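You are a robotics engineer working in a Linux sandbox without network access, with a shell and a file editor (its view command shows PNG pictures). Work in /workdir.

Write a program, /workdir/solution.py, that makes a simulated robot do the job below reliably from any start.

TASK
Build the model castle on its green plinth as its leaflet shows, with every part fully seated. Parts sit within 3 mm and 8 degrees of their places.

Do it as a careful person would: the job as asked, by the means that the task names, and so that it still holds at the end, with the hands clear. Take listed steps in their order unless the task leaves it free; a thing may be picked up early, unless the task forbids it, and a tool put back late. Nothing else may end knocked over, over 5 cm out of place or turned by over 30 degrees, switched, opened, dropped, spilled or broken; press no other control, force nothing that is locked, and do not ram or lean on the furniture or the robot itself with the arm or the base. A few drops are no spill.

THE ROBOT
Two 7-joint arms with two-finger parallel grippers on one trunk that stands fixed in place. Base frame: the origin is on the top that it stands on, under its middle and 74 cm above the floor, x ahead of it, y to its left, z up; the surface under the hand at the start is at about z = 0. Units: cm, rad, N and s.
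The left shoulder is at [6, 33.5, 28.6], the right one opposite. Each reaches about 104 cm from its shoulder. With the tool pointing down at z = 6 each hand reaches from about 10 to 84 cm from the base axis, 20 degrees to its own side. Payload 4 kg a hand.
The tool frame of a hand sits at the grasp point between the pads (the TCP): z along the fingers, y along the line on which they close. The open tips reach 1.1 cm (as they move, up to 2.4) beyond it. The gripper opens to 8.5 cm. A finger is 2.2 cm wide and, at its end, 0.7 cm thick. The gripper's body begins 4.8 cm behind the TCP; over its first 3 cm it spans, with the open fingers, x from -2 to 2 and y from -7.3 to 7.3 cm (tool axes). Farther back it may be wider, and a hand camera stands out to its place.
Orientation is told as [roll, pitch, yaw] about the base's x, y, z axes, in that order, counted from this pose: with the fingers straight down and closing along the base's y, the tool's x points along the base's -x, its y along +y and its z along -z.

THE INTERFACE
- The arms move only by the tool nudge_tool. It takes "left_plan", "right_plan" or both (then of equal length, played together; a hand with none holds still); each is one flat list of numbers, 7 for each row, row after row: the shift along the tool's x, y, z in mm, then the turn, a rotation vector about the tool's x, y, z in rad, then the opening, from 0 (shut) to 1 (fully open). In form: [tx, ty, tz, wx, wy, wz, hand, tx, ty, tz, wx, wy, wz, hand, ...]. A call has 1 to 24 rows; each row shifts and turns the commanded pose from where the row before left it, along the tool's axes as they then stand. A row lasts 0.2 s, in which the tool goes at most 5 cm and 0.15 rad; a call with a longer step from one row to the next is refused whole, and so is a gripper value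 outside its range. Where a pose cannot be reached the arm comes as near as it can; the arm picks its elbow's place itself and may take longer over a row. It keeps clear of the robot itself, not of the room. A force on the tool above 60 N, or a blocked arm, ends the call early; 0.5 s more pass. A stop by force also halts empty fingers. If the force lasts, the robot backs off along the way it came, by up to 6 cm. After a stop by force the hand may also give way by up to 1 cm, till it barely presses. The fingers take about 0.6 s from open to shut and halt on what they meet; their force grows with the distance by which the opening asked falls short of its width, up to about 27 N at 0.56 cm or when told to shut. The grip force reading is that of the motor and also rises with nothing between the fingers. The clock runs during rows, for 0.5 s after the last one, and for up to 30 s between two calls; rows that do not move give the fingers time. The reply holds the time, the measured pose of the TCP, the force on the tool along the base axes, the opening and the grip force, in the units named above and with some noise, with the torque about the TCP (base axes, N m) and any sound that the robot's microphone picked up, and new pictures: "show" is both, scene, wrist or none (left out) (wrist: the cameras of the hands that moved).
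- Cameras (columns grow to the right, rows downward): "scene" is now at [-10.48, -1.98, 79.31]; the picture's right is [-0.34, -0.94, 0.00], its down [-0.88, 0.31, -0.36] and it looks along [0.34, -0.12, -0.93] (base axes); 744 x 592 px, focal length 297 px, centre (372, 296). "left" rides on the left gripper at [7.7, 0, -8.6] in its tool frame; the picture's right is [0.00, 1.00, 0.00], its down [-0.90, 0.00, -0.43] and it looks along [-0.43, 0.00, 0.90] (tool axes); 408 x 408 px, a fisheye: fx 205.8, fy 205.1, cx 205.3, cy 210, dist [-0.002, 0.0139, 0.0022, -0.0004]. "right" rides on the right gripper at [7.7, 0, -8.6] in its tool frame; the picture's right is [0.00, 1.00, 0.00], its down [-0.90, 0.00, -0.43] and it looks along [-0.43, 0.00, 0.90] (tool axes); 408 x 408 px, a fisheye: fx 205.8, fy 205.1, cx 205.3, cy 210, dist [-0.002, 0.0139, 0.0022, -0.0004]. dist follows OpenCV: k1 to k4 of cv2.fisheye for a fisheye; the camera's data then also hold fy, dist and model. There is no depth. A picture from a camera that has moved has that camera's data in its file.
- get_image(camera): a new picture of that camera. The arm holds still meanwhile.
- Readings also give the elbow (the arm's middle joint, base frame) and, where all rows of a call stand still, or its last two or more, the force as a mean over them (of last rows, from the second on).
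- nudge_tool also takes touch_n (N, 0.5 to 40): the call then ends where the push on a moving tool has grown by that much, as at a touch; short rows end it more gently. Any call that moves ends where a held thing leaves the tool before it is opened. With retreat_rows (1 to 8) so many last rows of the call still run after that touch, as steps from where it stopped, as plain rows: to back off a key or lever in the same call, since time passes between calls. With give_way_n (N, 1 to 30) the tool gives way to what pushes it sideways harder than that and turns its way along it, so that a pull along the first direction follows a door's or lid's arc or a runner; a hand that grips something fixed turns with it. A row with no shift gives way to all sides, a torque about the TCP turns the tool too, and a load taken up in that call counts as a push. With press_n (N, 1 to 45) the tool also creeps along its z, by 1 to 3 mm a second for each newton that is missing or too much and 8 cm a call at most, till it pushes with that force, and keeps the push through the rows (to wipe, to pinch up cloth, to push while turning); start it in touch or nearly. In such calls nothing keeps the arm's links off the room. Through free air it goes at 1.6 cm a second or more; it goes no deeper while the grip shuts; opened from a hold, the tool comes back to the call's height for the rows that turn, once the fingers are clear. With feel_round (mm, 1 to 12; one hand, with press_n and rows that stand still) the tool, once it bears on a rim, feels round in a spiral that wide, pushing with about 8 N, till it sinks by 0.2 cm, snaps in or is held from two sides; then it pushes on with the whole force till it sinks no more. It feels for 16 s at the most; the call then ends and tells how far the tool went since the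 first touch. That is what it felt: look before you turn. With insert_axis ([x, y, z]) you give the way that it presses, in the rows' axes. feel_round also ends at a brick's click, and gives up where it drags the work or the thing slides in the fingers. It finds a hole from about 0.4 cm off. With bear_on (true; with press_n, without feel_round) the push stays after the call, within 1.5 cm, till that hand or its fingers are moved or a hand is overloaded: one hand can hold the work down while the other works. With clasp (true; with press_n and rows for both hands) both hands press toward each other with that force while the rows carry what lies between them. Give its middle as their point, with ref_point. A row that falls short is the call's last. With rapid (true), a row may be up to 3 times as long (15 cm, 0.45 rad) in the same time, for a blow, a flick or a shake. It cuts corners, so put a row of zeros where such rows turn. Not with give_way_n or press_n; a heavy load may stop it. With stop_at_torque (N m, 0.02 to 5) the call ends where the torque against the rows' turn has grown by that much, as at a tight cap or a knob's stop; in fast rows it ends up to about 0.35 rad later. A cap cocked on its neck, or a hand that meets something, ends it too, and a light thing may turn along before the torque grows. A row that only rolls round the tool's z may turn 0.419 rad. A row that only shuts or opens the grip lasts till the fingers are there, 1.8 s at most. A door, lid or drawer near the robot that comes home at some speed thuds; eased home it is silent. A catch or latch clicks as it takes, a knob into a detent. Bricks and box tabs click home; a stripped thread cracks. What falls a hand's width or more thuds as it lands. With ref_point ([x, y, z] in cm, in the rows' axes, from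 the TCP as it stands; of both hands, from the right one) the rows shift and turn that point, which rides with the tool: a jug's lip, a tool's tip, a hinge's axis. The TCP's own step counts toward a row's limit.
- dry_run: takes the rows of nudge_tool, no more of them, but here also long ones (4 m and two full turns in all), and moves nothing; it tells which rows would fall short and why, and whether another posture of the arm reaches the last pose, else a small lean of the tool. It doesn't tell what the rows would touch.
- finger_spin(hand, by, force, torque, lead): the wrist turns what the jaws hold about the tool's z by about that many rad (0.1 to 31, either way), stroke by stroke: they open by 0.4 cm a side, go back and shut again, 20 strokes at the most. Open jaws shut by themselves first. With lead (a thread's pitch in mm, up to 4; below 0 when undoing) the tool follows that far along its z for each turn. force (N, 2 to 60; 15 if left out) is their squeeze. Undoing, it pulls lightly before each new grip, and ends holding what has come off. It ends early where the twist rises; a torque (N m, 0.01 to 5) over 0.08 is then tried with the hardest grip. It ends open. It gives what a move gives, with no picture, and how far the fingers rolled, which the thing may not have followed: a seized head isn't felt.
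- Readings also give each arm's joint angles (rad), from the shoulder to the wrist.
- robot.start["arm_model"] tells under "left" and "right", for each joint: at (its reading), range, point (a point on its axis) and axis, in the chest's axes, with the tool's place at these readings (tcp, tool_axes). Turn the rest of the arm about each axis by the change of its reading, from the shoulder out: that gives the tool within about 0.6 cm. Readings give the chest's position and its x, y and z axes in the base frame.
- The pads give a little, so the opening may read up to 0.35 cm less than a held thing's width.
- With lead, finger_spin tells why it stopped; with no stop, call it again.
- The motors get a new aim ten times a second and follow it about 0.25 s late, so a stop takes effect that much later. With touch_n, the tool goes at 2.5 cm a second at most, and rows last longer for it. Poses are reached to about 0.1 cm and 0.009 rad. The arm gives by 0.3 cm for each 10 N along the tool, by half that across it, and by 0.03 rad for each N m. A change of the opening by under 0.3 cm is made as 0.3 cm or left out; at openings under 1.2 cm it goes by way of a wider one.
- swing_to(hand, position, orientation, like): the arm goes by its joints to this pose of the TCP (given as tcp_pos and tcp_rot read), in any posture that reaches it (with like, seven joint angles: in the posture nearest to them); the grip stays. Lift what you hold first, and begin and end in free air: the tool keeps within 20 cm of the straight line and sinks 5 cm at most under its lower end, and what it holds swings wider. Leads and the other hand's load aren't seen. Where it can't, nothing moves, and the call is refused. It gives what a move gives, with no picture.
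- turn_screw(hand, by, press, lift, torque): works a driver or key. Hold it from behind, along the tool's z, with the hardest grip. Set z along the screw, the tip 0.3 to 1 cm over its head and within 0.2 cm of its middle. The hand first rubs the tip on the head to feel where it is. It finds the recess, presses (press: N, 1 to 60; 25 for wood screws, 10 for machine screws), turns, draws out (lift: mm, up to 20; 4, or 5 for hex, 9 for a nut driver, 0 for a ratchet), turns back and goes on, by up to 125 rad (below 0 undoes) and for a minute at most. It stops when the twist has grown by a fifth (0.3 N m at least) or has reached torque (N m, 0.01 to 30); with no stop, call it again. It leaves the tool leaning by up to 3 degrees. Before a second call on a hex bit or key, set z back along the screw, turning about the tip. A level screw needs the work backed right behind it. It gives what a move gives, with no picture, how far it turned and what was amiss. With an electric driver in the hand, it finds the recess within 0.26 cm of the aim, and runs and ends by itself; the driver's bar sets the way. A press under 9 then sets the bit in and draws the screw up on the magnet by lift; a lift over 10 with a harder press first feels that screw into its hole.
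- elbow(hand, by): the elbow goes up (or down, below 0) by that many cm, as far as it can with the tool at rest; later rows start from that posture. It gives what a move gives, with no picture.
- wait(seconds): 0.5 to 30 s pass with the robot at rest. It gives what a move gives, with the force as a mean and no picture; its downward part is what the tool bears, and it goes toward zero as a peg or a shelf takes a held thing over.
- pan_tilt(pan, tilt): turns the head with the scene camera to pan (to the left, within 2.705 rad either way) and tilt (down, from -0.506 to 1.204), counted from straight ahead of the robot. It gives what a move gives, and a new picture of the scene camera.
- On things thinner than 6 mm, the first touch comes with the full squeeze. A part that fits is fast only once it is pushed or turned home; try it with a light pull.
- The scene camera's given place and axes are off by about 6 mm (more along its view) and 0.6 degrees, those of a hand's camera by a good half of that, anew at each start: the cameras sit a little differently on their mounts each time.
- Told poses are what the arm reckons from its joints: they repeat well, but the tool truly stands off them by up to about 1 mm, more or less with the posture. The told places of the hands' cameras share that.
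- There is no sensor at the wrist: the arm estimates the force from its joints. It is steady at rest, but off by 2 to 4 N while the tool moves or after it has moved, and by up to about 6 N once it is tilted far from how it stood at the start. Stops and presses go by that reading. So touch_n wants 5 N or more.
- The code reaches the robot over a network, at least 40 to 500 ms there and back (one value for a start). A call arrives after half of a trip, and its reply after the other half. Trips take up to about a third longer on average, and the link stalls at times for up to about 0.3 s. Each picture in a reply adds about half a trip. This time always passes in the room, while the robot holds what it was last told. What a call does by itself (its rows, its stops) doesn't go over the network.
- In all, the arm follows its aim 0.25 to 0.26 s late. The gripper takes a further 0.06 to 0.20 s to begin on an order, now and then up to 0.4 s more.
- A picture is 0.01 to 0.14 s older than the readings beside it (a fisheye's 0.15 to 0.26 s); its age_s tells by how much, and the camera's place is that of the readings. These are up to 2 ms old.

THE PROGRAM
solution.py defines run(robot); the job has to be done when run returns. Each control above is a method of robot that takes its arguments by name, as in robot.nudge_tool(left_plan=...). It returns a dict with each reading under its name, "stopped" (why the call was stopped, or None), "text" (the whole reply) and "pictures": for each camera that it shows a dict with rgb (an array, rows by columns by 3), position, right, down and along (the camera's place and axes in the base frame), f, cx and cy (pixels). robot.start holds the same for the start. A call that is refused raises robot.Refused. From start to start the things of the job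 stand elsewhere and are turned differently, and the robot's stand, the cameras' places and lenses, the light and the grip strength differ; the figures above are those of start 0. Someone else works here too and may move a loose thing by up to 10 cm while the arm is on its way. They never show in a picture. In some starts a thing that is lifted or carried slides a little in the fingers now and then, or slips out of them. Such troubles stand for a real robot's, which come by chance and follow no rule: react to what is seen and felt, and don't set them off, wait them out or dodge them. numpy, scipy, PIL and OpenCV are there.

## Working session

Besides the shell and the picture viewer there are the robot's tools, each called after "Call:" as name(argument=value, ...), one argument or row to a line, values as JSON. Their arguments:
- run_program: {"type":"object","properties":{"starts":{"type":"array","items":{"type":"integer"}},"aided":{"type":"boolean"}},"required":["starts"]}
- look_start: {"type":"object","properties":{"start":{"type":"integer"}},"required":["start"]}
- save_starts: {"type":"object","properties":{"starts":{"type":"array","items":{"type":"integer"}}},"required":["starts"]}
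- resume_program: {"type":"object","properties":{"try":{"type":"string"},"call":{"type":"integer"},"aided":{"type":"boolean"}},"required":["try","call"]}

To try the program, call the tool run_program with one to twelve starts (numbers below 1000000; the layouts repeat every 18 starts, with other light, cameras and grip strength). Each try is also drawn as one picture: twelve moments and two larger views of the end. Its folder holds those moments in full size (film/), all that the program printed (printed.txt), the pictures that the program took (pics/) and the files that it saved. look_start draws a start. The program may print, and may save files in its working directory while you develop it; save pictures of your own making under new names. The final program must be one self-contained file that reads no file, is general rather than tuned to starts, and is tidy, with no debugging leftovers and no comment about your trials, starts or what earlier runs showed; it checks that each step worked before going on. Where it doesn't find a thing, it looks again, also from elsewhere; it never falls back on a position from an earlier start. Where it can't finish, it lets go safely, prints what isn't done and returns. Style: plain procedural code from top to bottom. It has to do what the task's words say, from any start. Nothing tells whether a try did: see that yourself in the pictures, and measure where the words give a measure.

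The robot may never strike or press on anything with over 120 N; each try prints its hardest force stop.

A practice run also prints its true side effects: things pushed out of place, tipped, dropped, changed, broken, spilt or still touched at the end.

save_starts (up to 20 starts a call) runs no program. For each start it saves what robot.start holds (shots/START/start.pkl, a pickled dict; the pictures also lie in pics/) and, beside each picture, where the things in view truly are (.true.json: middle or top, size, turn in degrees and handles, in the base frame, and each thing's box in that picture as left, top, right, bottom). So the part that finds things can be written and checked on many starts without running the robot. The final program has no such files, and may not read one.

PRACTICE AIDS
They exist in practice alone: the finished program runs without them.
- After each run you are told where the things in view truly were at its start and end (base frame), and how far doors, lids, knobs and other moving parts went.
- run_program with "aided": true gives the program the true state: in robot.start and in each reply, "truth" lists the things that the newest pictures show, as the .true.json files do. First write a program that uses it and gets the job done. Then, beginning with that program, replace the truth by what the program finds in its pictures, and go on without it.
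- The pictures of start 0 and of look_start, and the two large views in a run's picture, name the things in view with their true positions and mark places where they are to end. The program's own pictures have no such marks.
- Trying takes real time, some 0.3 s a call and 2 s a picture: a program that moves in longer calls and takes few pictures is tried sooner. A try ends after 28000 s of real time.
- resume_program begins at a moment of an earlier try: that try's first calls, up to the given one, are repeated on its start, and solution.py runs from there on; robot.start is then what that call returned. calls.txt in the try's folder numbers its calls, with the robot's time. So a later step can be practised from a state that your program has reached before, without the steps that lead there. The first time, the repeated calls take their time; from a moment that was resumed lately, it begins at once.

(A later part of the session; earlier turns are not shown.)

```bash
cd /workdir && cat src/00_head.py src/90_main.py src/60_planning.py
```

```text
"""Builds the model castle on its plinth, step by step as the leaflet shows.

Lengths are in cm, angles in rad, poses are 4 x 4 matrices in the base frame.
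"""
from collections import Counter
from contextlib import suppress
from functools import cache
from itertools import islice, product
from types import SimpleNamespace as Record

import cv2
import numpy as np
from scipy import ndimage
from scipy.optimize import LinearConstraint, linprog, milp
from scipy.spatial import cKDTree
from scipy.spatial.transform import Rotation

HANDS = ("left", "right")
OTHER = {"left": "right", "right": "left"}
SIDE = {"left": 1, "right": -1}
UP = np.array([0.0, 0.0, 1.0])

S = Record()  # the robot and all that is known about the room


class Trouble(Exception):
    """A step did not go as planned."""


# ---------------------------------------------------------------- poses

def shift(x=0.0, y=0.0, z=0.0):
    pose = np.eye(4)
    pose[:3, 3] = x, y, z
    return pose


def turn(x=0.0, y=0.0, z=0.0):
    pose = np.eye(4)
    pose[:3, :3] = cv2.Rodrigues(np.array([x, y, z], float))[0]
    return pose


def frame(x_axis, y_axis, z_axis, origin):
    pose = np.eye(4)
    pose[:3] = np.array([x_axis, y_axis, z_axis, origin]).T
    return pose


def inv(pose):
    return frame(*pose[:3, :3], -pose[:3, 3] @ pose[:3, :3])


def apply(pose, points):
    return np.asarray(points, float) @ pose[:3, :3].T + pose[:3, 3]


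def rotvec(pose):
    return Rotation.from_matrix(pose[:3, :3]).as_rotvec()


def norm(vectors):
    return np.linalg.norm(vectors, axis=-1)


def unit(vectors):
    return vectors / (norm(vectors)[..., None] + 1e-12)


def swing(a, b):
    """The rotation vector of the shortest turn from direction a to direction b."""
    axis = np.cross(a, b)
    if norm(axis) < 1e-6 and a @ b < 0:
        axis = np.cross(a, [0.6, 0.7, 0.4]) * 1e-6
    return unit(axis) * np.arctan2(norm(axis), a @ b)


def turned(pose, vector):
    """The pose turned about its own origin by a rotation vector in base axes."""
    return shift(*pose[:3, 3]) @ turn(*vector) @ shift(*-pose[:3, 3]) @ pose


def pointing_down(position, yaw=0.0):
    return shift(*position) @ turn(z=yaw) @ turn(y=np.pi)




# ---------------------------------------------------------------- the job

def begin(robot):
    """Takes over the robot and what it tells of itself."""
    S.robot, S.reading = robot, robot.start
    S.arm_model = {hand: {key: np.array(value) for key, value in robot.start["arm_model"][hand].items()}
                   for hand in HANDS}
    S.chest, S.robot_points = np.array(robot.start["chest position"]), robot_points()
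    S.command = {hand: tool(hand) for hand in HANDS}
    S.camera_place = {hand: apply(inv(tool(hand)), robot.start["pictures"][hand]["position"]) for hand in HANDS}
    S.grip, S.held = dict.fromkeys(HANDS, 1.0), dict.fromkeys(HANDS)
    S.mount = {camera: np.eye(4) for camera in (*HANDS, "scene")}
    S.wood, S.parts, S.holders, S.built, S.dead_ends = {}, [], [], {}, []
    S.told = set()
    S.disturbed = False  # whether something has happened that may have upset the castle


def find_table():
    """Finds the plinth and the leaflet with the head's camera; tells whether it did."""
    for pans in ((0.3, -0.3), (0.0, 0.7, -0.7), (0.15, -0.15)):
        views = overview(pans)
        S.table = S.plinth = find_plinth(views)
        if S.plinth is not None:
            S.leaflet = find_leaflet(views)
            return True
        for hand in HANDS:
            play(hand, line(S.command[hand], shift(-4, SIDE[hand] * 4) @ S.command[hand]))
    return False


def survey():
    """Calibrates the cameras on the plinth and gives views of the whole table."""
    close = []
    park_both()
    for hand in HANDS:
        park(OTHER[hand])
        close += view_plinth(hand)
    plinth = find_plinth(close) if close else None
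    if plinth is None:
        raise Trouble("the hands' cameras did not see the plinth")
    views = view_table()
    park("left")
    views += overview((0.3, -0.3))
    S.plinth = plinth
    calibrate(close + views)
    S.table = S.plinth
    measure_wood(close + views)
    S.leaflet = find_leaflet(views)
    return close + views


def take_stock():
    """Finds all the parts of the kit."""
    views = survey()
    S.parts = [Record(name=name, shape=SHAPES[name], pose=None, last_seen=None, searches=0, misses=0)
               for name, *_ in STEPS]
    S.holders = [Record(shape=HOLDERS[p.name], pose=None, part=p) for p in S.parts if p.name in HOLDERS]
    found = find_parts(Counter(p.name for p in S.parts), views, S.table[:2, 3] - (32, 56), (66, 112))
    adopt(S.parts, found, views)
    dbg('stock', [round(f.rating, 2) for f in found])


def fetch(step):
    """Takes up a part for a step; one that can't be gripped where it lies is drawn away from there."""
    plans = [(p, plan_pick(p, step)) for p in loose_parts() if p.name == STEPS[step][0] and p.pose is not None]
    if not plans:
        raise Trouble(f"no {STEPS[step][0]} was found")
    part, pick = min(plans, key=lambda plan: plan[1].cost if plan[1] else np.inf)
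    hand = pick.hand if pick else hand_near(centre(part))
    inspect(hand, part)
    if part.pose is None or to_look_for(step):
        return
    pick = plan_pick(part, step, hand)
    if pick is None or part.misses >= 2 and pick.margin < 0.2:
        return drag(part, step)
    dbg('pick', pick.hand, LAST[0], pick.width, pick.cost, pick.margin, slant(pick.pose), slant(part.pose @ pick.spin @ pick.pose))
    return take(part, pick)


def bring_on(hand, step):
    """Does the best thing that can be done with the part in a hand; one that keeps failing is gripped anew."""
    part = S.held[hand]
    regrip = part.failures >= (5 if part.name in HOLDERS else 2)
    for action, test in ways_on(part, step)[1]:
        how = None if action == "place" and regrip else test(hand, part.grip)
        if how is not None:
            dbg('action', action)
            if action == "place":
                return insert(hand, part, step, how)
            return set_down(hand, part, how) if action == "set down" else hand_over(hand, part, *how)
    dbg('action', 'aside')
    return lay_aside(hand)


def steps_left():
    return [step for step in range(len(STEPS)) if step not in S.built]


def to_look_for(step):
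    """A lost part that is worth a search now, or None; one that a step needs is worth more searches."""
    name = STEPS[step][0]
    needed = not any(p.name == name and p.pose is not None for p in loose_parts())
    lost = (p for p in loose_parts() if p.pose is None and p.searches < (5 if needed and p.name == name else 2))
    return next(lost, None)


def work_on(step):
    """Does the next thing that a step of the leaflet needs."""
    hand, lost = next((hand for hand in HANDS if S.held[hand]), None), to_look_for(step)
    if S.disturbed:
        check_castle(OTHER[hand or "left"], S.built)
    elif hand and S.held[hand].name != STEPS[step][0]:
        lay_aside(hand)
    elif hand:
        bring_on(hand, step)
    elif lost:
        find_lost(lost, step)
    else:
        fetch(step)
    if not steps_left():
        check_castle(hand, S.built)


def try_to(topic, task, *arguments):
    """Does a task; where that goes wrong, tells why and backs the hands away."""
    try:
        task(*arguments)
    except Trouble as trouble:
        if (topic, str(trouble)) not in S.told:
            S.told.add((topic, str(trouble)))
            print(f"{topic}: {trouble}")
        with suppress(Trouble):
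            recover()


def build():
    """Carries out the leaflet's steps in their order, trying again where something goes wrong."""
    tries = Counter()
    while steps_left() and tries[steps_left()[0]] < 30:
        step = steps_left()[0]
        if not tries[step]:
            dbg('STEP', step, STEPS[step][0])
            S.dead_ends = []
        tries[step] += 1
        try_to(STEPS[step][0], work_on, step)


def clear_away():
    """Puts down what a hand still holds and takes the hands away from the castle."""
    for hand in HANDS * 2:
        with suppress(Trouble):
            recover()
            if S.held[hand]:
                lay_aside(hand)
            park(hand)


def run(robot):
    """Finds the parts, builds the castle and tells what isn't done."""
    for shape in SHAPES.values():
        shape.templates, shape.grips = list(templates(shape)), grips(shape)
    begin(robot)
    if not find_table():
        print("Nothing is built: the plinth was not found.")
        return
    for _ in range(4):
        if not S.parts:
            try_to("survey", take_stock)
    build()
    clear_away()
    left = [STEPS[step][0] for step in steps_left()]
    print("Not done: " + ", ".join(left) if left else "The castle is built.")


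# ---------------------------------------------------------------- choosing grips

STAND_OFF = 5.0  # how far back along its fingers a hand waits before and after a grip
PLAY = 1.6  # how much wider than a part the fingers open to take it
LET_GO = 0.7  # and to leave it
GRIP_DEPTHS = (0.22, 0.5, 0.75, 1.1, 1.6, 2.3, 3.1)  # how far the finger tips may reach over a part


def grips(shape):
    """Ways to hold a shape, the firm ones first: the tool's pose in the shape's frame and the width."""
    found = []
    for rank, (axis, width) in enumerate(shape.pinches):
        closing = np.eye(3)[axis]
        a, b = np.delete(np.eye(3), axis, 0)
        middle = np.array([0, 0, width / 2 if axis == Z else shape.middle[2]])
        steps = np.arange(-90, 91)[:, None] * 0.1
        face = (middle + (steps * a)[:, None] + steps * b).reshape(-1, 3)
        face = face[np.logical_and(*[inside(shape.solids, face + closing * s * (width / 2 - 0.01)) for s in (1, -1)])]
        boxes = hand_boxes(width + 0.2)
        for angle in np.arange(24 // (shape.turns if axis == Z else 1)) * np.pi / 12:
            for y in (closing, -closing)[:2 if axis == Z or shape.turns == 1 else 1]:
                z = np.cos(angle) * a + np.sin(angle) * b
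                x = np.cross(y, z)
                across, along = (face - face.mean(0)) @ x, (face - face.mean(0)) @ z
                for side, depth in product((0, 0.7, -0.7, 1.5, -1.5, 4, -4, 7, -7), GRIP_DEPTHS):
                    under = abs(across - side) < 1.1
                    tip = along[under].min(initial=99) + depth
                    pressed = under & (along < tip)
                    if (pressed & (abs(across - side) < 0.85)).sum() < 15:
                        continue
                    pose = frame(x, y, z, face.mean(0) + side * x + (tip - tip_reach(width)) * z)
                    lever, spot = np.sqrt(face[pressed].var(0).sum()), face[pressed].mean(0)
                    cost = (0.1 * rank + 0.1 / min(lever, 0.85) + 0.15 / min(depth, 2.3) + 0.04 * norm(spot - middle)
                            + 0.2 * abs(across[pressed].mean() - side))
                    if box_gap(boxes, pose, shape.skin) > 0.05:
                        found.append(Record(pose=pose, width=width, depth=depth, cost=cost))
    return sorted(found, key=lambda grip: grip.cost)


def grips_for(part):
    """A part's grips; a flag that has fallen over can also be held by its pole with the pads level."""
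    shape = part.shape
    if part.name != "flag" or part.pose[2, 2] > 0.9:
        return shape.grips
    level = turn(z=np.arctan2(-part.pose[2, 0], part.pose[2, 1]))
    rolled = [Record(**{**vars(grip), "pose": level @ grip.pose}) for grip in shape.grips]
    return shape.grips + [g for g in rolled if box_gap(hand_boxes(g.width + 0.2), g.pose, shape.skin) > 0.05]


def symmetries(shape):
    return [turn(z=2 * np.pi * k / shape.turns) for k in range(shape.turns)]


def slant(pose):
    """How far a tool's fingers are from pointing straight down."""
    return np.arccos(np.clip(-pose[2, 2], -1, 1))


def access(hand, part):
    """A test of whether a hand can come to a pose, open or shut there and leave, with the other one parked."""
    other = OTHER[hand]
    points = np.vstack([room_points([part]), arm_points(other, posture_at(other, PARKED_JOINTS), bare=True)])
    tree, known = cKDTree(points), {}

    def works(pose, width, wider, margin):
        boxes = hand_boxes(width, wider)
        back, lifted = pose @ shift(z=-STAND_OFF), shift(z=STAND_OFF) @ pose
        key = tuple(np.round(pose[:3] / (0.05, 0.05, 0.05, 4)).ravel())
        if key not in known:
            known[key] = Record(near=points[tree.query_ball_point(apply(pose, (0, 0, -10)), 20)], reached=None)
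        if known[key].reached is False or ground_gap(boxes, pose) < np.interp(margin, (0.15, 0.35), (-0.15, 0.15)):
            return False
        if any(box_gap(boxes, p, known[key].near) < margin for p in (pose, pose @ shift(z=-2), back, lifted)):
            return False
        if known[key].reached is None:
            known[key].reached = not (dead_end(hand, back) or dead_end(hand, lifted)) and bool(
                reach(hand, back, tree, (pose, lifted)))
        return known[key].reached

    return works


def seat_of(step):
    """Where the part of a step belongs."""
    _, base, place, _ = STEPS[step]
    return (S.plinth if base is None else S.built[base].pose) @ place


def placing(works, part, step, grip, steepest, margins=(0.8, 0.2)):
    """The turn in which a part in this grip can be lowered into its seat, or None."""
    if slant(grip.pose) > steepest:
        return None
    for margin in margins:
        for spin in symmetries(part.shape):
            if works(seat_of(step) @ spin @ grip.pose, grip.width, grip.width + LET_GO, margin):
                return spin
    return None


def free_spots(part, hanging=UPRIGHT):
    """Poses in which a part, tilted as it hangs, could be put on level ground with room all round, the best first."""
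    poses = [resting(part.shape, frame(*hanging[:3, :3].T, np.zeros(3)), k * np.pi / 4) for k in range(8)]
    body = apply(poses[0], part.shape.skin)
    plot = np.unique(box_points(np.array([np.c_[body.min(0) - 1, body.max(0) + 1]]), 1.8) * (1, 1, 0), axis=0)
    spots = np.array([on_table(u, v, 0) for u in np.arange(-44, 45, 2) for v in np.arange(-16, 21, 2)])
    plots = spots[:, None, None] + [apply(turn(z=k * np.pi / 4), plot) for k in range(8)]
    points = room_points([part])
    room = cKDTree(points[(points[:, 2] > BOARD_TOP) & (points[:, 2] < 20), :2]).query(plots[..., :2])[0].min(2)
    room[np.ptp(ground(plots), axis=2) > 0] = 0
    shoulders = np.min([norm(spots - (6, SIDE[hand] * 33, 0)) for hand in HANDS], 0)
    cost = 0.05 * norm(spots - S.plinth[:3, 3]) - np.minimum(room.max(1), 6) - 0.4 * np.minimum(shoulders, 27)
    chosen = []
    for k in np.argsort(cost):
        if room[k].max() > 1 and all(norm(spots[k] - spots[other]) > 7 for other in chosen):
            chosen.append(k)
    return [shift(*spots[k] + UP * ground(spots[k])) @ pose
            for k in chosen[:6] for pose, gap in zip(poses, room[k]) if gap > 1]


def setting_down(works, spots, grip):
    """One of the poses in which a part in this grip can be stood on the table, or None."""
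    if slant(grip.pose) < 1.15:
        for pose in spots:
            if works(pose @ grip.pose, grip.width, grip.width + PLAY, 0.8):
                return pose
    return None


def hands_apart(giving, taking):
    """Whether two hands can hold a part in these grips at once, the second coming and the first leaving."""
    if giving.pose[:3, 2] @ taking.pose[:3, 2] > 0.3:
        return False
    points = apply(giving.pose, box_points(hand_boxes(giving.width, giving.width + LET_GO), 0.6))
    boxes = hand_boxes(taking.width, taking.width + PLAY)
    leaving, coming = -giving.pose[:3, 2], taking.pose[:3, 2]
    return all(box_gap(boxes, taking.pose, points + way * far) > 0.4
               for way, far in ((coming, 0), (coming, 1.5), (coming, 3), (leaving, 1.5), (leaving, 3)))


def meeting(part, holds):
    """A pose in free air at which both hands can hold a part, each with its tool as holds tells; or None."""
    points = room_points([part])
    tree = cKDTree(points)
    square = turn(*swing(unit(holds["right"][:3, 2] - holds["left"][:3, 2]), np.eye(3)[1]))
    square = square @ shift(*-part.shape.middle)
    beside = S.plinth[1, 3] - np.copysign(17, S.plinth[1, 3])
    for spot, yaw in product([(32, beside, 22), (32, 0, 30)], (0, 0.4, -0.4)):
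        poses = [shift(*spot) @ turn(z=yaw) @ turn(y=k * np.pi / 6) @ square for k in range(12)]
        poses.sort(key=lambda pose: sum(slant(pose @ hold) - (pose @ hold)[2, 0] / 3 for hold in holds.values()))
        for pose in poses:
            arms = {}
            for hand, hold in holds.items():
                at, back = pose @ hold, pose @ hold @ shift(z=-STAND_OFF)
                if slant(at) < 1.8 and box_gap(hand_boxes(FULL_OPENING), at, points) > 2.5:
                    arms[hand] = not (dead_end(hand, at) or dead_end(hand, back)) and reach(hand, at, tree, [back])
            if len(arms) == 2 and all(arms.values()):
                return pose
    return None


def handing_over(hand, part, giving, receiving):
    """The other hand's grip and the pose at which it can take over a part in this grip, or None."""
    tries = 0
    for grip in receiving:
        for spin in symmetries(part.shape)[::max(part.shape.turns // 8, 1)]:
            taking = Record(pose=spin @ grip.pose, width=grip.width)
            if tries < 8 and hands_apart(giving, taking):
                tries += 1
                pose = meeting(part, {hand: giving.pose, OTHER[hand]: taking.pose})
                if pose is not None:
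                    return taking, pose
    return None


def ways_on(part, step):
    """What can be done with a part once it is held, from the best to the last resort.

    Each way is an action and a test that gives, for a hand and a grip, what the action needs, or None.
    """
    works, spots = {hand: access(hand, part) for hand in HANDS}, free_spots(part)
    stands = part.name not in HOLDERS

    def can_place(steepest):
        margins = (0.8, 0.2, 0.0) if holder_of(part) else (0.8, 0.2)
        return lambda hand, grip: placing(works[hand], part, step, grip, steepest, margins)

    def can_set_down(hand, grip):
        return setting_down(works[hand], spots, grip) if stands else None

    @cache
    def receiving(hand, straight):
        good = (g for g in part.shape.grips if (slant(g.pose) < 0.1) == straight and slant(g.pose) < 1.1
                and (placing(works[hand], part, step, g, 0.6) is not None or can_set_down(hand, g) is not None))
        return list(islice(good, 6 if straight else 40))

    def can_hand_over(straight):
        return lambda hand, grip: handing_over(hand, part, grip, receiving(OTHER[hand], straight))

    return works, [("place", can_place(0.3)), ("set down", can_set_down), ("place", can_place(0.9)),
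                   ("hand over", can_hand_over(True)), ("hand over", can_hand_over(False))]


def plan_pick(part, step, at_hand=None):
    """The hand and the grip to take a part with, so that it can be brought on to its seat; or None."""
    works, ways = ways_on(part, step)
    picks = []
    for hand, grip, spin in product(HANDS, grips_for(part), symmetries(part.shape)):
        pose = part.pose @ spin @ grip.pose
        if slant(pose) < 1.15:
            far = norm(pose[:2, 3] - (6, SIDE[hand] * 33))
            cost = (grip.cost + 0.3 * slant(pose) + 0.6 * slant(grip.pose) + 0.003 * abs(far - 40)
                    - 0.15 * (hand == at_hand))
            picks += [Record(hand=hand, grip=grip, spin=spin, pose=pose, play=play, margin=margin, cost=cost + extra)
                      for play, margin, extra in ((PLAY, 0.6, 0), (1.0, 0.35, 0.2), (0.7, 0.15, 1.0))]
    picks.sort(key=lambda pick: pick.cost)
    anyhow = [("lay aside", lambda hand, grip: True)]
    for last_resort, choices in ((False, ways), (True, ways), (False, anyhow), (True, anyhow)):
        for action, test in choices:
            useless = set()
            for pick in picks:
                key, width = (pick.hand, id(pick.grip)), pick.grip.width
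                if key in useless or (pick.margin < 0.2 or pick.grip.cost > 1.0) != last_resort:
                    continue
                if action in ("place", "set down") and slant(pick.grip.pose) > 1.15:
                    continue
                if works[pick.hand](pick.pose, width, min(width + pick.play, FULL_OPENING), pick.margin):
                    if test(pick.hand, pick.grip) is not None:
                        dbg('plan', action, quiet=True)
                        return Record(hand=pick.hand, spin=pick.spin, pose=pick.grip.pose, width=width,
                                      depth=pick.grip.depth, play=pick.play, margin=pick.margin,
                                      cost=pick.grip.cost + (choices is anyhow))
                    useless.add(key)
    return None


def ways_out(part):
    """Level shifts that take a part to more open ground without running it into anything, the best first."""
    skin = apply(part.pose, part.shape.skin[::2])
    board = np.c_[BOARD_MIDDLE - BOARD_SIZE / 2, BOARD_MIDDLE + BOARD_SIZE / 2]
    board = apply(S.plinth, box_points(np.array([[*board, [BOARD_TOP - PLINTH_TOP] * 2]]), 0.4))
    points = np.vstack([room_points([part]), board])
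    tree = cKDTree(points[points[:, 2] > skin[:, 2].min() + 0.25])
    ways = []
    for angle in np.arctan2(*part.pose[1::-1, int(abs(part.pose[2, 0]) > 0.7)]) + np.arange(24) * np.pi / 12:
        crowding = np.inf
        for length in np.arange(0, 24.1, 0.5):
            way = length * np.array([np.cos(angle), np.sin(angle), 0])
            gaps, end = np.minimum(tree.query(skin + way, distance_upper_bound=4)[0], 4), centre(part) + way
            if (gaps < 0.35).sum() > 1.3 * crowding + 2:
                break
            crowding = min(crowding, (gaps < 0.35).sum())
            if length % 2 == 0 and length:
                room = gaps.mean() + min(gaps.min(), 2) - 1.5 * (np.ptp(ground(skin + way)) > 0)
                handy = min(27, *[norm(end - (6, SIDE[hand] * 33, 0)) for hand in HANDS]) + min(end[0], 15)
                ways.append((room + 0.15 * handy - 0.1 * length - 0.03 * norm(end - S.plinth[:3, 3]), way))
    chosen = []
    for _, way in sorted(ways, key=lambda entry: -entry[0]):
        if all(norm(way - other) > 1.9 for other in chosen):
            chosen.append(way)
    return chosen


def touches(part, works):
    """Hands and poses in which the shut finger tips can rest on a part, those over its middle first.

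    A flag's pole would roll away from under them, so they go on its pennant.
    """
    skin, spots = apply(part.pose, part.shape.skin), []
    flat = skin[part.shape.skin[:, 0] > 0.7] if part.name == "flag" else skin
    for point in sorted(flat, key=lambda point: norm(point[:2] - flat[:, :2].mean(0))):
        if all(norm(point[:2] - spot[:2]) > 1.5 for spot in spots):
            under = flat[norm(flat[:, :2] - point[:2]) < 1.1]
            spots.append(np.r_[under[:, :2].mean(0), under[:, 2].max()])
    leans = [np.zeros(3)] + [size * turn(z=k * np.pi / 3)[:3, 0] for size in (0.4, 0.8) for k in range(6)]
    hands = sorted(HANDS, key=lambda hand: abs(norm(spots[0] - (6, SIDE[hand] * 33, 0)) - 40))
    for spot, lean, hand, roll in product(spots[:5], leans, hands, np.arange(12) * np.pi / 6):
        pose = turned(pointing_down(spot, roll), lean) @ shift(z=-tip_reach(0) - norm(lean))
        if box_gap(hand_boxes(0), pose, skin) > -0.05 and works[hand](pose, 0, 0, 0.25):
            yield hand, pose


def plan_drag(part, step):
    """A hand, its pose on a part and a shift that draws the part toward where it can be gripped; or None."""
    if hovering(part.shape, part.pose) < -0.45 or part.name in HOLDERS and abs(part.pose[2, 2]) > 0.9:
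        return None
    works = {hand: access(hand, part) for hand in HANDS}
    starts, here, plans = list(islice(touches(part, works), 10)), part.pose, []
    for way in ways_out(part)[:30]:
        for hand, pose in starts:
            if all(works[hand](at, 0, 0, 0.25) for at in line(pose, shift(*way) @ pose, step=1.5)[::-1]):
                plans.append((hand, pose, way))
                break
    costs = []
    for rank, (_, _, way) in enumerate(plans[:14]):
        part.pose = settled(part.shape, shift(*way) @ here)
        pick = plan_pick(part, step)
        costs.append(0.02 * rank + (pick.cost - pick.margin if pick else 9 - 0.02 * norm(way)))
    part.pose = here
    return plans[np.argmin(costs)] if plans else None
```

```bash
cd /workdir && cat src/40_arm.py
```

```text
# ---------------------------------------------------------------- the arms and what they must miss

FULL_OPENING = 8.5
ARM_RADIUS = 5.0
JOINT_MARGIN = 0.08
SAG = 2.5  # how far a carried part may slide down in the fingers
CORNERS = np.array(list(product((0, 1), repeat=3)))
BOX_EDGES = np.array([p for p in product(np.linspace(0, 1, 8), repeat=3) if sum(c in (0, 1) for c in p) >= 2])
HAND_POINTS = np.array([(9, 0, -12), (9, 0, -8), (0, 6, -6), (0, -6, -6), (0, 4, 1), (0, -4, 1)])
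HOME_JOINTS = np.array([0.55, 0.15, 0.0, 1.85, 0.0, 1.14, 0.0])  # elbow up, tool down, roll in mid-range
PARKED_JOINTS = np.array([0.0, -0.25, 0.0, 1.2, 0.0, 1.7, 0.0])  # high over the other arm's way


def arm_pose(hand, joints):
    """The tool's pose, and a point and the axis of each joint."""
    model, pose = S.arm_model[hand], shift(*S.chest)
    points, axes = [], []
    for axis, point, at, angle in zip(model["axis"], model["point"], model["at"], joints):
        points.append(pose[:3, :3] @ point + pose[:3, 3])
        axes.append(pose[:3, :3] @ axis)
        step = turn(*axis * (angle - at))
        step[:3, 3] = point - step[:3, :3] @ point
        pose = pose @ step
    return pose @ frame(*model["tool_axes"], model["tcp"]), np.array(points), np.array(axes)


def follow(hand, joints, path):
    """The postures in which the arm follows a path of tool poses; None where it cannot."""
    low, high = S.arm_model[hand]["range"].T
    low, high = np.minimum(low + JOINT_MARGIN, joints - 0.01), np.maximum(high - JOINT_MARGIN, joints + 0.01)
    low[[3, 5]] = np.minimum(0.25, joints[[3, 5]] - 0.01)  # elbow and wrist never straighten
    high[2] = min(high[2], max(1.8, abs(joints[2]) + 0.2))  # nor does the upper arm wind up
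    low[2] = -high[2]
    postures = []
    for goal in path:
        for _ in range(6):
            pose, points, axes = arm_pose(hand, joints)
            spin = cv2.Rodrigues(goal[:3, :3] @ pose[:3, :3].T)[0].ravel()
            error = np.r_[(goal[:3, 3] - pose[:3, 3]) / 30, spin]
            if norm(error) < 0.004:
                break
            rates = np.vstack([np.cross(axes, pose[:3, 3] - points).T / 30, axes.T])
            joints = joints + rates.T @ np.linalg.solve(rates @ rates.T + 1e-3 * np.eye(6), error)
        if norm(error) > 0.01 or (joints < low).any() or (joints > high).any():
            return None
        postures.append(Record(joints=joints, pose=goal, points=points))
    return postures


def tip_reach(width):
    """How far the finger tips stand beyond the TCP at an opening."""
    return np.sqrt(5.715 ** 2 - (width / 2 - 0.49) ** 2) - 3.25


def hand_boxes(width, wider=None):
    """The hand as boxes (x, y and z ranges, tool frame), the fingers' eight first; these sweep from width to wider."""
    wider = wider or width
    near, far, tip, short = width / 2, wider / 2, tip_reach(width), tip_reach(wider)
    finger = [[(-1.1, 1.1), (near, far + 0.7), (short - 3.75, tip)],
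              [(-0.8, 0.8), (near + 0.7, far + 1.35), (short - 3.75, tip - 0.55)],
              [(-1.5, 1.5), (near + 0.1, far + 3.1), (-4.8, tip - 3.95)],
              [(-1.0, 1.0), (near + 1.0, min(far + 5.0, 7.3)), (-4.8, tip - 5.7)]]
    mirrored = [[x, (-y[1], -y[0]), z] for x, y, z in finger]
    body = [[(-2.0, 2.0), (-6.2 - far / 4, 6.2 + far / 4), (-9.3, -4.8)],
            [(-3.8, 3.8), (-4.0, 4.0), (-20.0, -7.5)],
            [(3.8, 10.0), (-2.2, 2.2), (-13.5, -7.5)],  # the camera
            [(3.8, 7.4), (-4.7, 4.7), (-16.4, -13.8)],  # the housing behind it
            [(-5.5, -3.8), (-1.8, 1.8), (-12.2, -8.1)]]  # the box across from it
    return np.array(finger + mirrored + body)


def box_points(boxes, step):
    """Points on the faces of boxes."""
    points = []
    for box in boxes:
        grid = np.stack(np.meshgrid(*[np.linspace(a, b, int((b - a) / step) + 2) for a, b in box]), -1)
        grid = grid.reshape(-1, 3)
        points.append(grid[((grid == box[:, 0]) | (grid == box[:, 1])).any(1)])
    return np.vstack(points)


def box_gap(boxes, pose, points):
    """The least distance from the points to boxes that ride with a pose; below 0 inside."""
    local = apply(inv(pose), points)
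    local = local[((local > boxes[:, :, 0].min(0) - 3) & (local < boxes[:, :, 1].max(0) + 3)).all(1)]
    if not len(local):
        return 3.0
    out = np.maximum(boxes[:, None, :, 0] - local, local - boxes[:, None, :, 1])
    return (norm(np.maximum(out, 0)) + np.minimum(out.max(2), 0)).min()


def ground(points, inset=0.0):
    """The height of the table, the board or the plinth under points, with their edges drawn in by inset."""
    local = apply(inv(S.plinth), points)[..., :2]
    on_plinth = (abs(local) < PLINTH.bounds[:2, 1] - inset).all(-1)
    on_board = (abs(local - BOARD_MIDDLE) < BOARD_SIZE / 2 - inset).all(-1)
    return np.select([on_plinth, on_board], [PLINTH_TOP, BOARD_TOP])


def ground_gap(boxes, pose):
    """How far boxes that ride with a pose stay above the table and the board."""
    points = apply(pose, (boxes[:, None, :, 0] + BOX_EDGES * np.diff(boxes)[:, None, :, 0]).reshape(-1, 3))
    return (points[:, 2] - ground(points)).min()


def link_balls(points, pose):
    """Middles of the balls that stand for upper arm, forearm and wrist."""
    ends = [points[1], points[3], points[5], apply(pose, [0, 0, -19])]
    return np.vstack([np.linspace(a, b, n)[1:] for a, b, n in zip(ends, ends[1:], (12, 9, 4))])


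def arm_points(hand, posture=None, bare=False):
    """Points on an arm, its hand and what that holds."""
    if posture is None:
        posture = Record(pose=tool(hand), points=arm_pose(hand, joints_of(hand))[1])
    around = unit(np.vstack([CORNERS - 0.5, np.eye(3), -np.eye(3)])) * ARM_RADIUS
    links = (link_balls(posture.points, posture.pose)[:, None] + around).reshape(-1, 3)
    points = [links, apply(posture.pose, box_points(hand_boxes(opening(hand)), 0.7))]
    if S.held[hand] and not bare:
        points.append(apply(posture.pose @ S.held[hand].in_hand, S.held[hand].shape.skin))
    return np.vstack(points)


def robot_points():
    """Points on the trunk and on the columns under the shoulders."""
    angles = np.linspace(0, 2 * np.pi, 30, endpoint=False)
    ring = np.c_[np.cos(angles), np.sin(angles), 0 * angles]
    points = [ring * (4.8 if z < 20 else 5.9) + (6, y, z) for y in (-33, 33) for z in np.arange(0, 35, 1.0)]
    points += [ring * 4.6 + (0, 0, z) for z in np.arange(0, 6, 1.0)]
    points += [ring * 2.2 + (-z / 6, 0, z) for z in np.arange(6, 80, 2.0)]
    return np.vstack(points + [box_points(np.array([[(-12, 8.5), (-2.6, 2.6), (5, 10.5)]]), 1.0)])


def room_points(without=()):
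    """Points on everything that stands on the table."""
    without = (*without, *S.held.values())
    things = [p for p in S.parts + S.holders if p.pose is not None and not any(p is q for q in without)]
    clamps = box_points(np.array([[(-12.4, 12.4), (-8.4, 8.4), (-0.7, -0.6)]]), 1.0)
    plinth = apply(S.plinth, np.vstack([PLINTH.skin[PLINTH.skin[:, 2] > -0.5], clamps]))
    leaflet = apply(S.leaflet, LEAFLET.skin)
    stand = [leaflet[abs(LEAFLET.skin[:, 0]) > 20.7] * (1, 1, share) for share in np.arange(0, 1, 0.1)]
    return np.vstack([S.robot_points, plinth, leaflet, *stand, *[apply(p.pose, p.shape.skin) for p in things]])


def wall_gaps(points):
    """How far points stay from the shelf, the walls at the table's right and far edges and the unseen room behind."""
    u, v, _ = np.moveaxis(apply(inv(S.table), points), -1, 0)
    shelf = np.hypot(np.maximum(SHELF_FRONT - v, 0), np.maximum(SHELF_UNDERSIDE - points[..., 2], 0))
    stud = np.interp(v, (-26, -16), (0, 2))  # the right wall's frame stands out beside the table
    return np.min([TABLE_SIZE[0] / 2 - stud - u, TABLE_SIZE[1] / 2 - v, shelf, points[..., 0] + 25], 0)


def links_gaps(postures, tree):
    """How much room an arm has in each of its postures."""
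    balls = np.array([link_balls(p.points, p.pose) for p in postures])
    own_shoulder = norm(balls - postures[0].points[1]) < 13
    things = np.where(own_shoulder, np.inf, tree.query(balls, distance_upper_bound=2 * ARM_RADIUS)[0])
    to_other = balls - postures[0].points[1] * (1, -1, 1)  # the robot keeps an arm well away from the other's shoulder
    to_other[..., 2] = to_other[..., 2].clip(0)
    return np.min([things, norm(to_other) - 7.5, wall_gaps(balls) - 1, balls[..., 2] - 2], 0).min(1) - ARM_RADIUS


def links_clear(postures, tree, start=None):
    """Whether an arm keeps a margin in its postures, or at least gains room where it starts with too little."""
    gaps = links_gaps([start or postures[0], *postures], tree)
    need = np.minimum(np.maximum.accumulate(gaps) - 0.1, 0.5) if start else 0.5
    return (gaps > need).all()


def path_clear(hand, poses, points, margin, sag):
    """Whether a hand and its load, even if that sags, keep a margin; at first no more than they begin with."""
    boxes, load = hand_boxes(opening(hand)), S.held[hand]

    def gap(pose):
        bodies = [(boxes, pose)]
        if load:
            bodies += [(load.shape.bounds[None], shift(z=-drop) @ pose @ load.in_hand) for drop in {0, sag}]
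        to_walls = wall_gaps(apply(pose, HAND_POINTS)).min() - 2
        return min(to_walls, *[min(box_gap(*body, points), ground_gap(*body)) for body in bodies])

    start = min(gap(poses[0]), margin) - 0.05
    for k, (a, b) in enumerate(zip(poses, poses[1:])):
        need = start if k < 2 else margin
        if any(gap(pose) < need for pose in line(a, b, least=2)):
            return False
    return True


# ---------------------------------------------------------------- moving

def line(start, goal, extra_turns=0, step=4.0, least=1):
    """Poses along a straight move; the roll about the tool's z may go the long way round."""
    lean = swing(start[:3, 2], goal[:3, 2])
    rest = inv(turn(*lean) @ start) @ goal
    roll = np.arctan2(rest[1, 0], rest[0, 0]) + 2 * np.pi * extra_turns
    way = goal[:3, 3] - start[:3, 3]
    count = max(least, int(np.ceil(max(norm(way) / step, np.hypot(norm(lean), roll) / 0.135))))
    return [shift(*way * s) @ turned(start, lean * s) @ turn(z=roll * s) for s in np.arange(1, count + 1) / count]


def upright(pose, position):
    """The tool set straight down at a position, with the roll that it has in a pose."""
    return shift(*position - pose[:3, 3]) @ turned(pose, swing(pose[:3, 2], -UP))


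def retreats(hand, start):
    """Poses to which a hand can back out of a tight spot."""
    return [start @ shift(z=-9), shift(x=-12) @ start, shift(y=SIDE[hand] * 12) @ start]


def routes(hand, start, goal):
    """Ways from one pose in free air to another, the plain ones first."""
    a, b, hub = start[:3, 3], goal[:3, 3], home(hand).pose[:3, 3]
    over = [[p + UP * max(z - p[2], 0) for p in (a, b)] for z in (20, 27, 35)]
    plans = [([], [])]
    plans += [([shift(*p - a) @ start], [shift(*q - b) @ goal]) for p, q in over]
    plans += [([upright(start, hub)], [upright(goal, hub)])]
    plans += [([shift(*p - a) @ start, upright(start, hub)], [upright(goal, hub), shift(*q - b) @ goal])
              for p, q in over[::2]]
    plans += [([back], []) for back in retreats(hand, start)]
    for before, after in plans:
        stops = [start, *before, *after, goal]
        for extra in (0, 1, -1):
            path = []
            for k, (p, q) in enumerate(zip(stops, stops[1:])):
                if not np.allclose(p, q) or k == len(before):
                    path += line(p, q, extra if k == len(before) else 0)
            yield path


def posture_at(hand, joints):
    pose, points, _ = arm_pose(hand, joints)
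    return Record(joints=joints, pose=pose, points=points)


def swivel(posture):
    """How far an arm's elbow has drifted round the line from shoulder to wrist, from straight up."""
    shoulder, elbow, wrist = posture.points[1::2]
    return norm(swing(*unit(np.cross(wrist - shoulder, [UP, elbow - shoulder]))))


def home(hand):
    return posture_at(hand, HOME_JOINTS)


def reach(hand, goal, tree=None, then=()):
    """The posture in which an arm that sets out from home has its tool at the goal and can go on, or None."""
    start = home(hand)
    for extra in (0, 1, -1):
        way = line(start.pose, goal, extra)[::-3][::-1]
        postures = follow(hand, start.joints, [*way, *then])
        if postures:
            return postures[len(way) - 1] if tree is None or links_clear(postures[len(way) - 1:], tree) else None
    return None


def obstacles(hand, without=()):
    """Points on all that an arm has to miss."""
    return np.vstack([room_points(without), arm_points(OTHER[hand])])


def paced(postures, gently):
    """A path through postures in rows so short that the arm has no cause to pick another place for its elbow."""
    most = 0.05 if gently else 0.18
    return [pose for a, b in zip(postures, postures[1:])
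            for pose in line(a.pose, b.pose, least=int(abs(b.joints - a.joints).max() / most) + 1)]


def find_route(hand, goal, then=(), margin=1.5, tidy=True):
    """A clear path to the goal from which the arm can go on through the poses of then."""
    points = obstacles(hand)
    tree, now = cKDTree(points), posture_at(hand, joints_of(hand))
    now.pose = S.command[hand]
    for path in routes(hand, now.pose, goal):
        postures = follow(hand, now.joints, [*path, *then])
        if not postures or tidy and swivel(postures[-1]) > 0.6 or not links_clear(postures, tree, now):
            continue
        if path_clear(hand, [now.pose, *path], points, margin, SAG if tidy else 0):
            return paced([now, *postures[:len(path)]], gently=S.held[hand] and S.held[hand].by_its_edge)
    return None


def tool(hand):
    """The measured pose of a tool."""
    pose = shift(*S.reading[hand + "_tcp_pos"])
    pose[:3, :3] = Rotation.from_euler("xyz", S.reading[hand + "_tcp_rot"]).as_matrix()
    return pose @ turn(y=np.pi)


def joints_of(hand):
    return np.array(S.reading[hand + "_joint angles"], float)


def opening(hand):
    return min(S.reading[hand + "_grip_width"], FULL_OPENING)


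def order(control, **arguments):
    """Calls one of the robot's controls, keeps its readings and makes sure that the hands still hold their parts."""
    try:
        S.reading = getattr(S.robot, control)(**arguments)
    except S.robot.Refused as refusal:
        raise Trouble(f"{control} was refused: {refusal}") from None
    if "left the tool" in str(S.reading["stopped"]):
        S.reading = {**S.robot.wait(seconds=1), "stopped": S.reading["stopped"]}  # the fingers are still closing
    for hand, part in S.held.items():
        if part and opening(hand) < 0.08:
            S.held[hand] = None
            if not holder_of(part):
                lose(part, tool(hand)[:3, 3])
            raise Trouble(f"the {part.name} has slipped out of the {hand} hand")


def play(hand, path, width=None, **options):
    """Sends a path as rows; returns False if the robot ended it early."""
    if width is not None:
        S.grip[hand] = float(np.clip(width / FULL_OPENING, 0, 1))
    for first in range(0, len(path), 24):
        rows = []
        for pose in path[first:first + 24]:
            step = inv(S.command[hand]) @ pose
            rows += [*step[:3, 3] * 10, *rotvec(step), S.grip[hand]]
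            S.command[hand] = pose
        order("nudge_tool", **{hand + "_plan": [round(float(v), 6) for v in rows]}, **options)
        ended = S.reading["stopped"] or "out of reach" in S.reading["text"]
        lag = inv(S.command[hand]) @ tool(hand)
        share = 1 if ended or options or norm(lag[:3, 3]) > 0.25 else 0.5  # small lags are mostly play in the joints
        S.command[hand] = S.command[hand] @ shift(*lag[:3, 3] * share) @ turn(*rotvec(lag) * share)
        if ended:
            S.disturbed |= bool(S.reading["stopped"] and not options)
            return False
    return True


def move(hand, goal, width=None, step=4.0):
    """A straight move that is expected to meet nothing."""
    if not play(hand, line(S.command[hand], goal, step=step), width):
        raise Trouble(f"the {hand} hand did not get there: {S.reading['stopped'] or 'out of reach'}")


def raise_elbow(hand):
    """Undoes the drift of an elbow, with the tool at rest, if there is room for that."""
    way = [posture_at(hand, joints_of(hand))]
    for _ in range(40):
        pose, points, axes = arm_pose(hand, way[-1].joints)
        spare = np.linalg.svd(np.vstack([np.cross(axes, pose[:3, 3] - points).T, axes.T]))[2][-1]
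        both_ways = [posture_at(hand, way[-1].joints + step * spare) for step in (0.08, -0.08)]
        way.append(max(both_ways, key=lambda posture: posture.points[3, 2]))
    now, top = way[0], way[-1]
    better = abs(top.joints[2]) < abs(now.joints[2]) and top.points[3, 2] > now.points[3, 2] + 1
    if swivel(now) > 0.3 and better and links_clear(way[::2], cKDTree(obstacles(hand)), now):
        dbg('elbow', hand, joints_of(hand))
        order("elbow", hand=hand, by=30)
        S.command[hand] = tool(hand)


def edge_home(hand):
    """Moves a tool to its home, or else a bit of the way out of the spot that it is in."""
    goal, start = home(hand).pose, S.command[hand]
    higher = [shift(z=z - start[2, 3]) @ start for z in (30, 22) if z > start[2, 3] + 1]
    around = [shift(*np.random.normal(size=3) * 7) @ turned(start, np.random.normal(size=3) * 0.3) for _ in range(30)]
    around.sort(key=lambda stop: norm(stop[:3, 3] - goal[:3, 3]) + 20 * norm(stop[:3, 2] - goal[:3, 2]))
    plain = [goal, upright(start, goal[:3, 3]), *higher, *retreats(hand, start)]
    for stop, margin in [*product(plain, [1.5]), *product([goal, *around], [0.8])]:
        path = find_route(hand, stop, margin=margin, tidy=False)
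        if path and play(hand, path):
            return


def swing_home(hand):
    """Swings an arm into its home or parked posture if the way is wide open; tells whether it is in one of them."""
    points, now = obstacles(hand), joints_of(hand)
    if abs(now - HOME_JOINTS).max() < 0.15:
        return True
    for joints in (HOME_JOINTS, PARKED_JOINTS):
        way = [posture_at(hand, between) for between in np.linspace(now, joints, 12)]
        if links_clear(way, cKDTree(points), way[0]) and path_clear(hand, [p.pose for p in way], points, 2.9, SAG):
            angles = Rotation.from_matrix((way[-1].pose @ turn(y=-np.pi))[:3, :3]).as_euler("xyz")
            dbg('swing', hand, joints_of(hand), joints)
            with suppress(Trouble):
                order("swing_to", hand=hand, position=way[-1].pose[:3, 3].tolist(), orientation=angles.tolist(),
                      like=joints.tolist())
            S.command[hand] = tool(hand)
            return abs(joints_of(hand) - joints).max() < 0.6
    return False


def go_home(hand):
    """Brings an arm back to the posture that all plans start from, or as near to that as it safely can."""
    for _ in range(3):
        edge_home(hand)
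        raise_elbow(hand)
        if swing_home(hand):
            return


def open_route(hand, goal, then=(), margin=1.5):
    """A path to a pose in free air, or None; the arm may have to go home first to get one."""
    raise_elbow(hand)
    path = find_route(hand, goal, then, margin)
    if path is None:
        go_home(hand)
        path = find_route(hand, goal, then, margin, tidy=False)
    return path


def travel(hand, goal, then=(), margin=1.5):
    """Goes to a pose in free air, round whatever is in the way; a pose that it can't get to is noted."""
    path = open_route(hand, goal, then, margin)
    if path is None or not play(hand, path):
        if path is None or not S.reading["stopped"]:
            S.dead_ends.append((hand, goal))
        raise Trouble(f"the {hand} hand did not get there: {path and S.reading['stopped'] or 'no way'}")


def dead_end(hand, pose):
    """Whether a hand has failed at about this pose before."""
    return any(hand == failed and norm(pose[:2, 3] - tried[:2, 3]) < 2.5 and norm(rotvec(inv(tried) @ pose)) < 0.2
               for failed, tried in S.dead_ends)


def set_fingers(hand, width):
    play(hand, [S.command[hand]], width)


def park(hand):
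    """Takes a hand out of the other's way, as far as it can get; the other may have to make way for it."""
    goal = posture_at(hand, PARKED_JOINTS).pose
    if norm(tool(hand)[:3, 3] - goal[:3, 3]) > 2:
        path = open_route(hand, goal)
        if path is None:
            dbg('make way for', hand)
            go_home(OTHER[hand])
            path = open_route(hand, goal)
        if path and not play(hand, path) and S.reading["stopped"]:
            raise Trouble(f"the {hand} hand did not get there: {S.reading['stopped']}")


def park_both():
    """Parks the arms from whatever postures they are in; one may have to make way for the other."""
    for hand in HANDS * 2:
        if abs(joints_of(hand) - PARKED_JOINTS).max() > 0.6:
            with suppress(Trouble):
                go_home(hand)
                park(hand)
```

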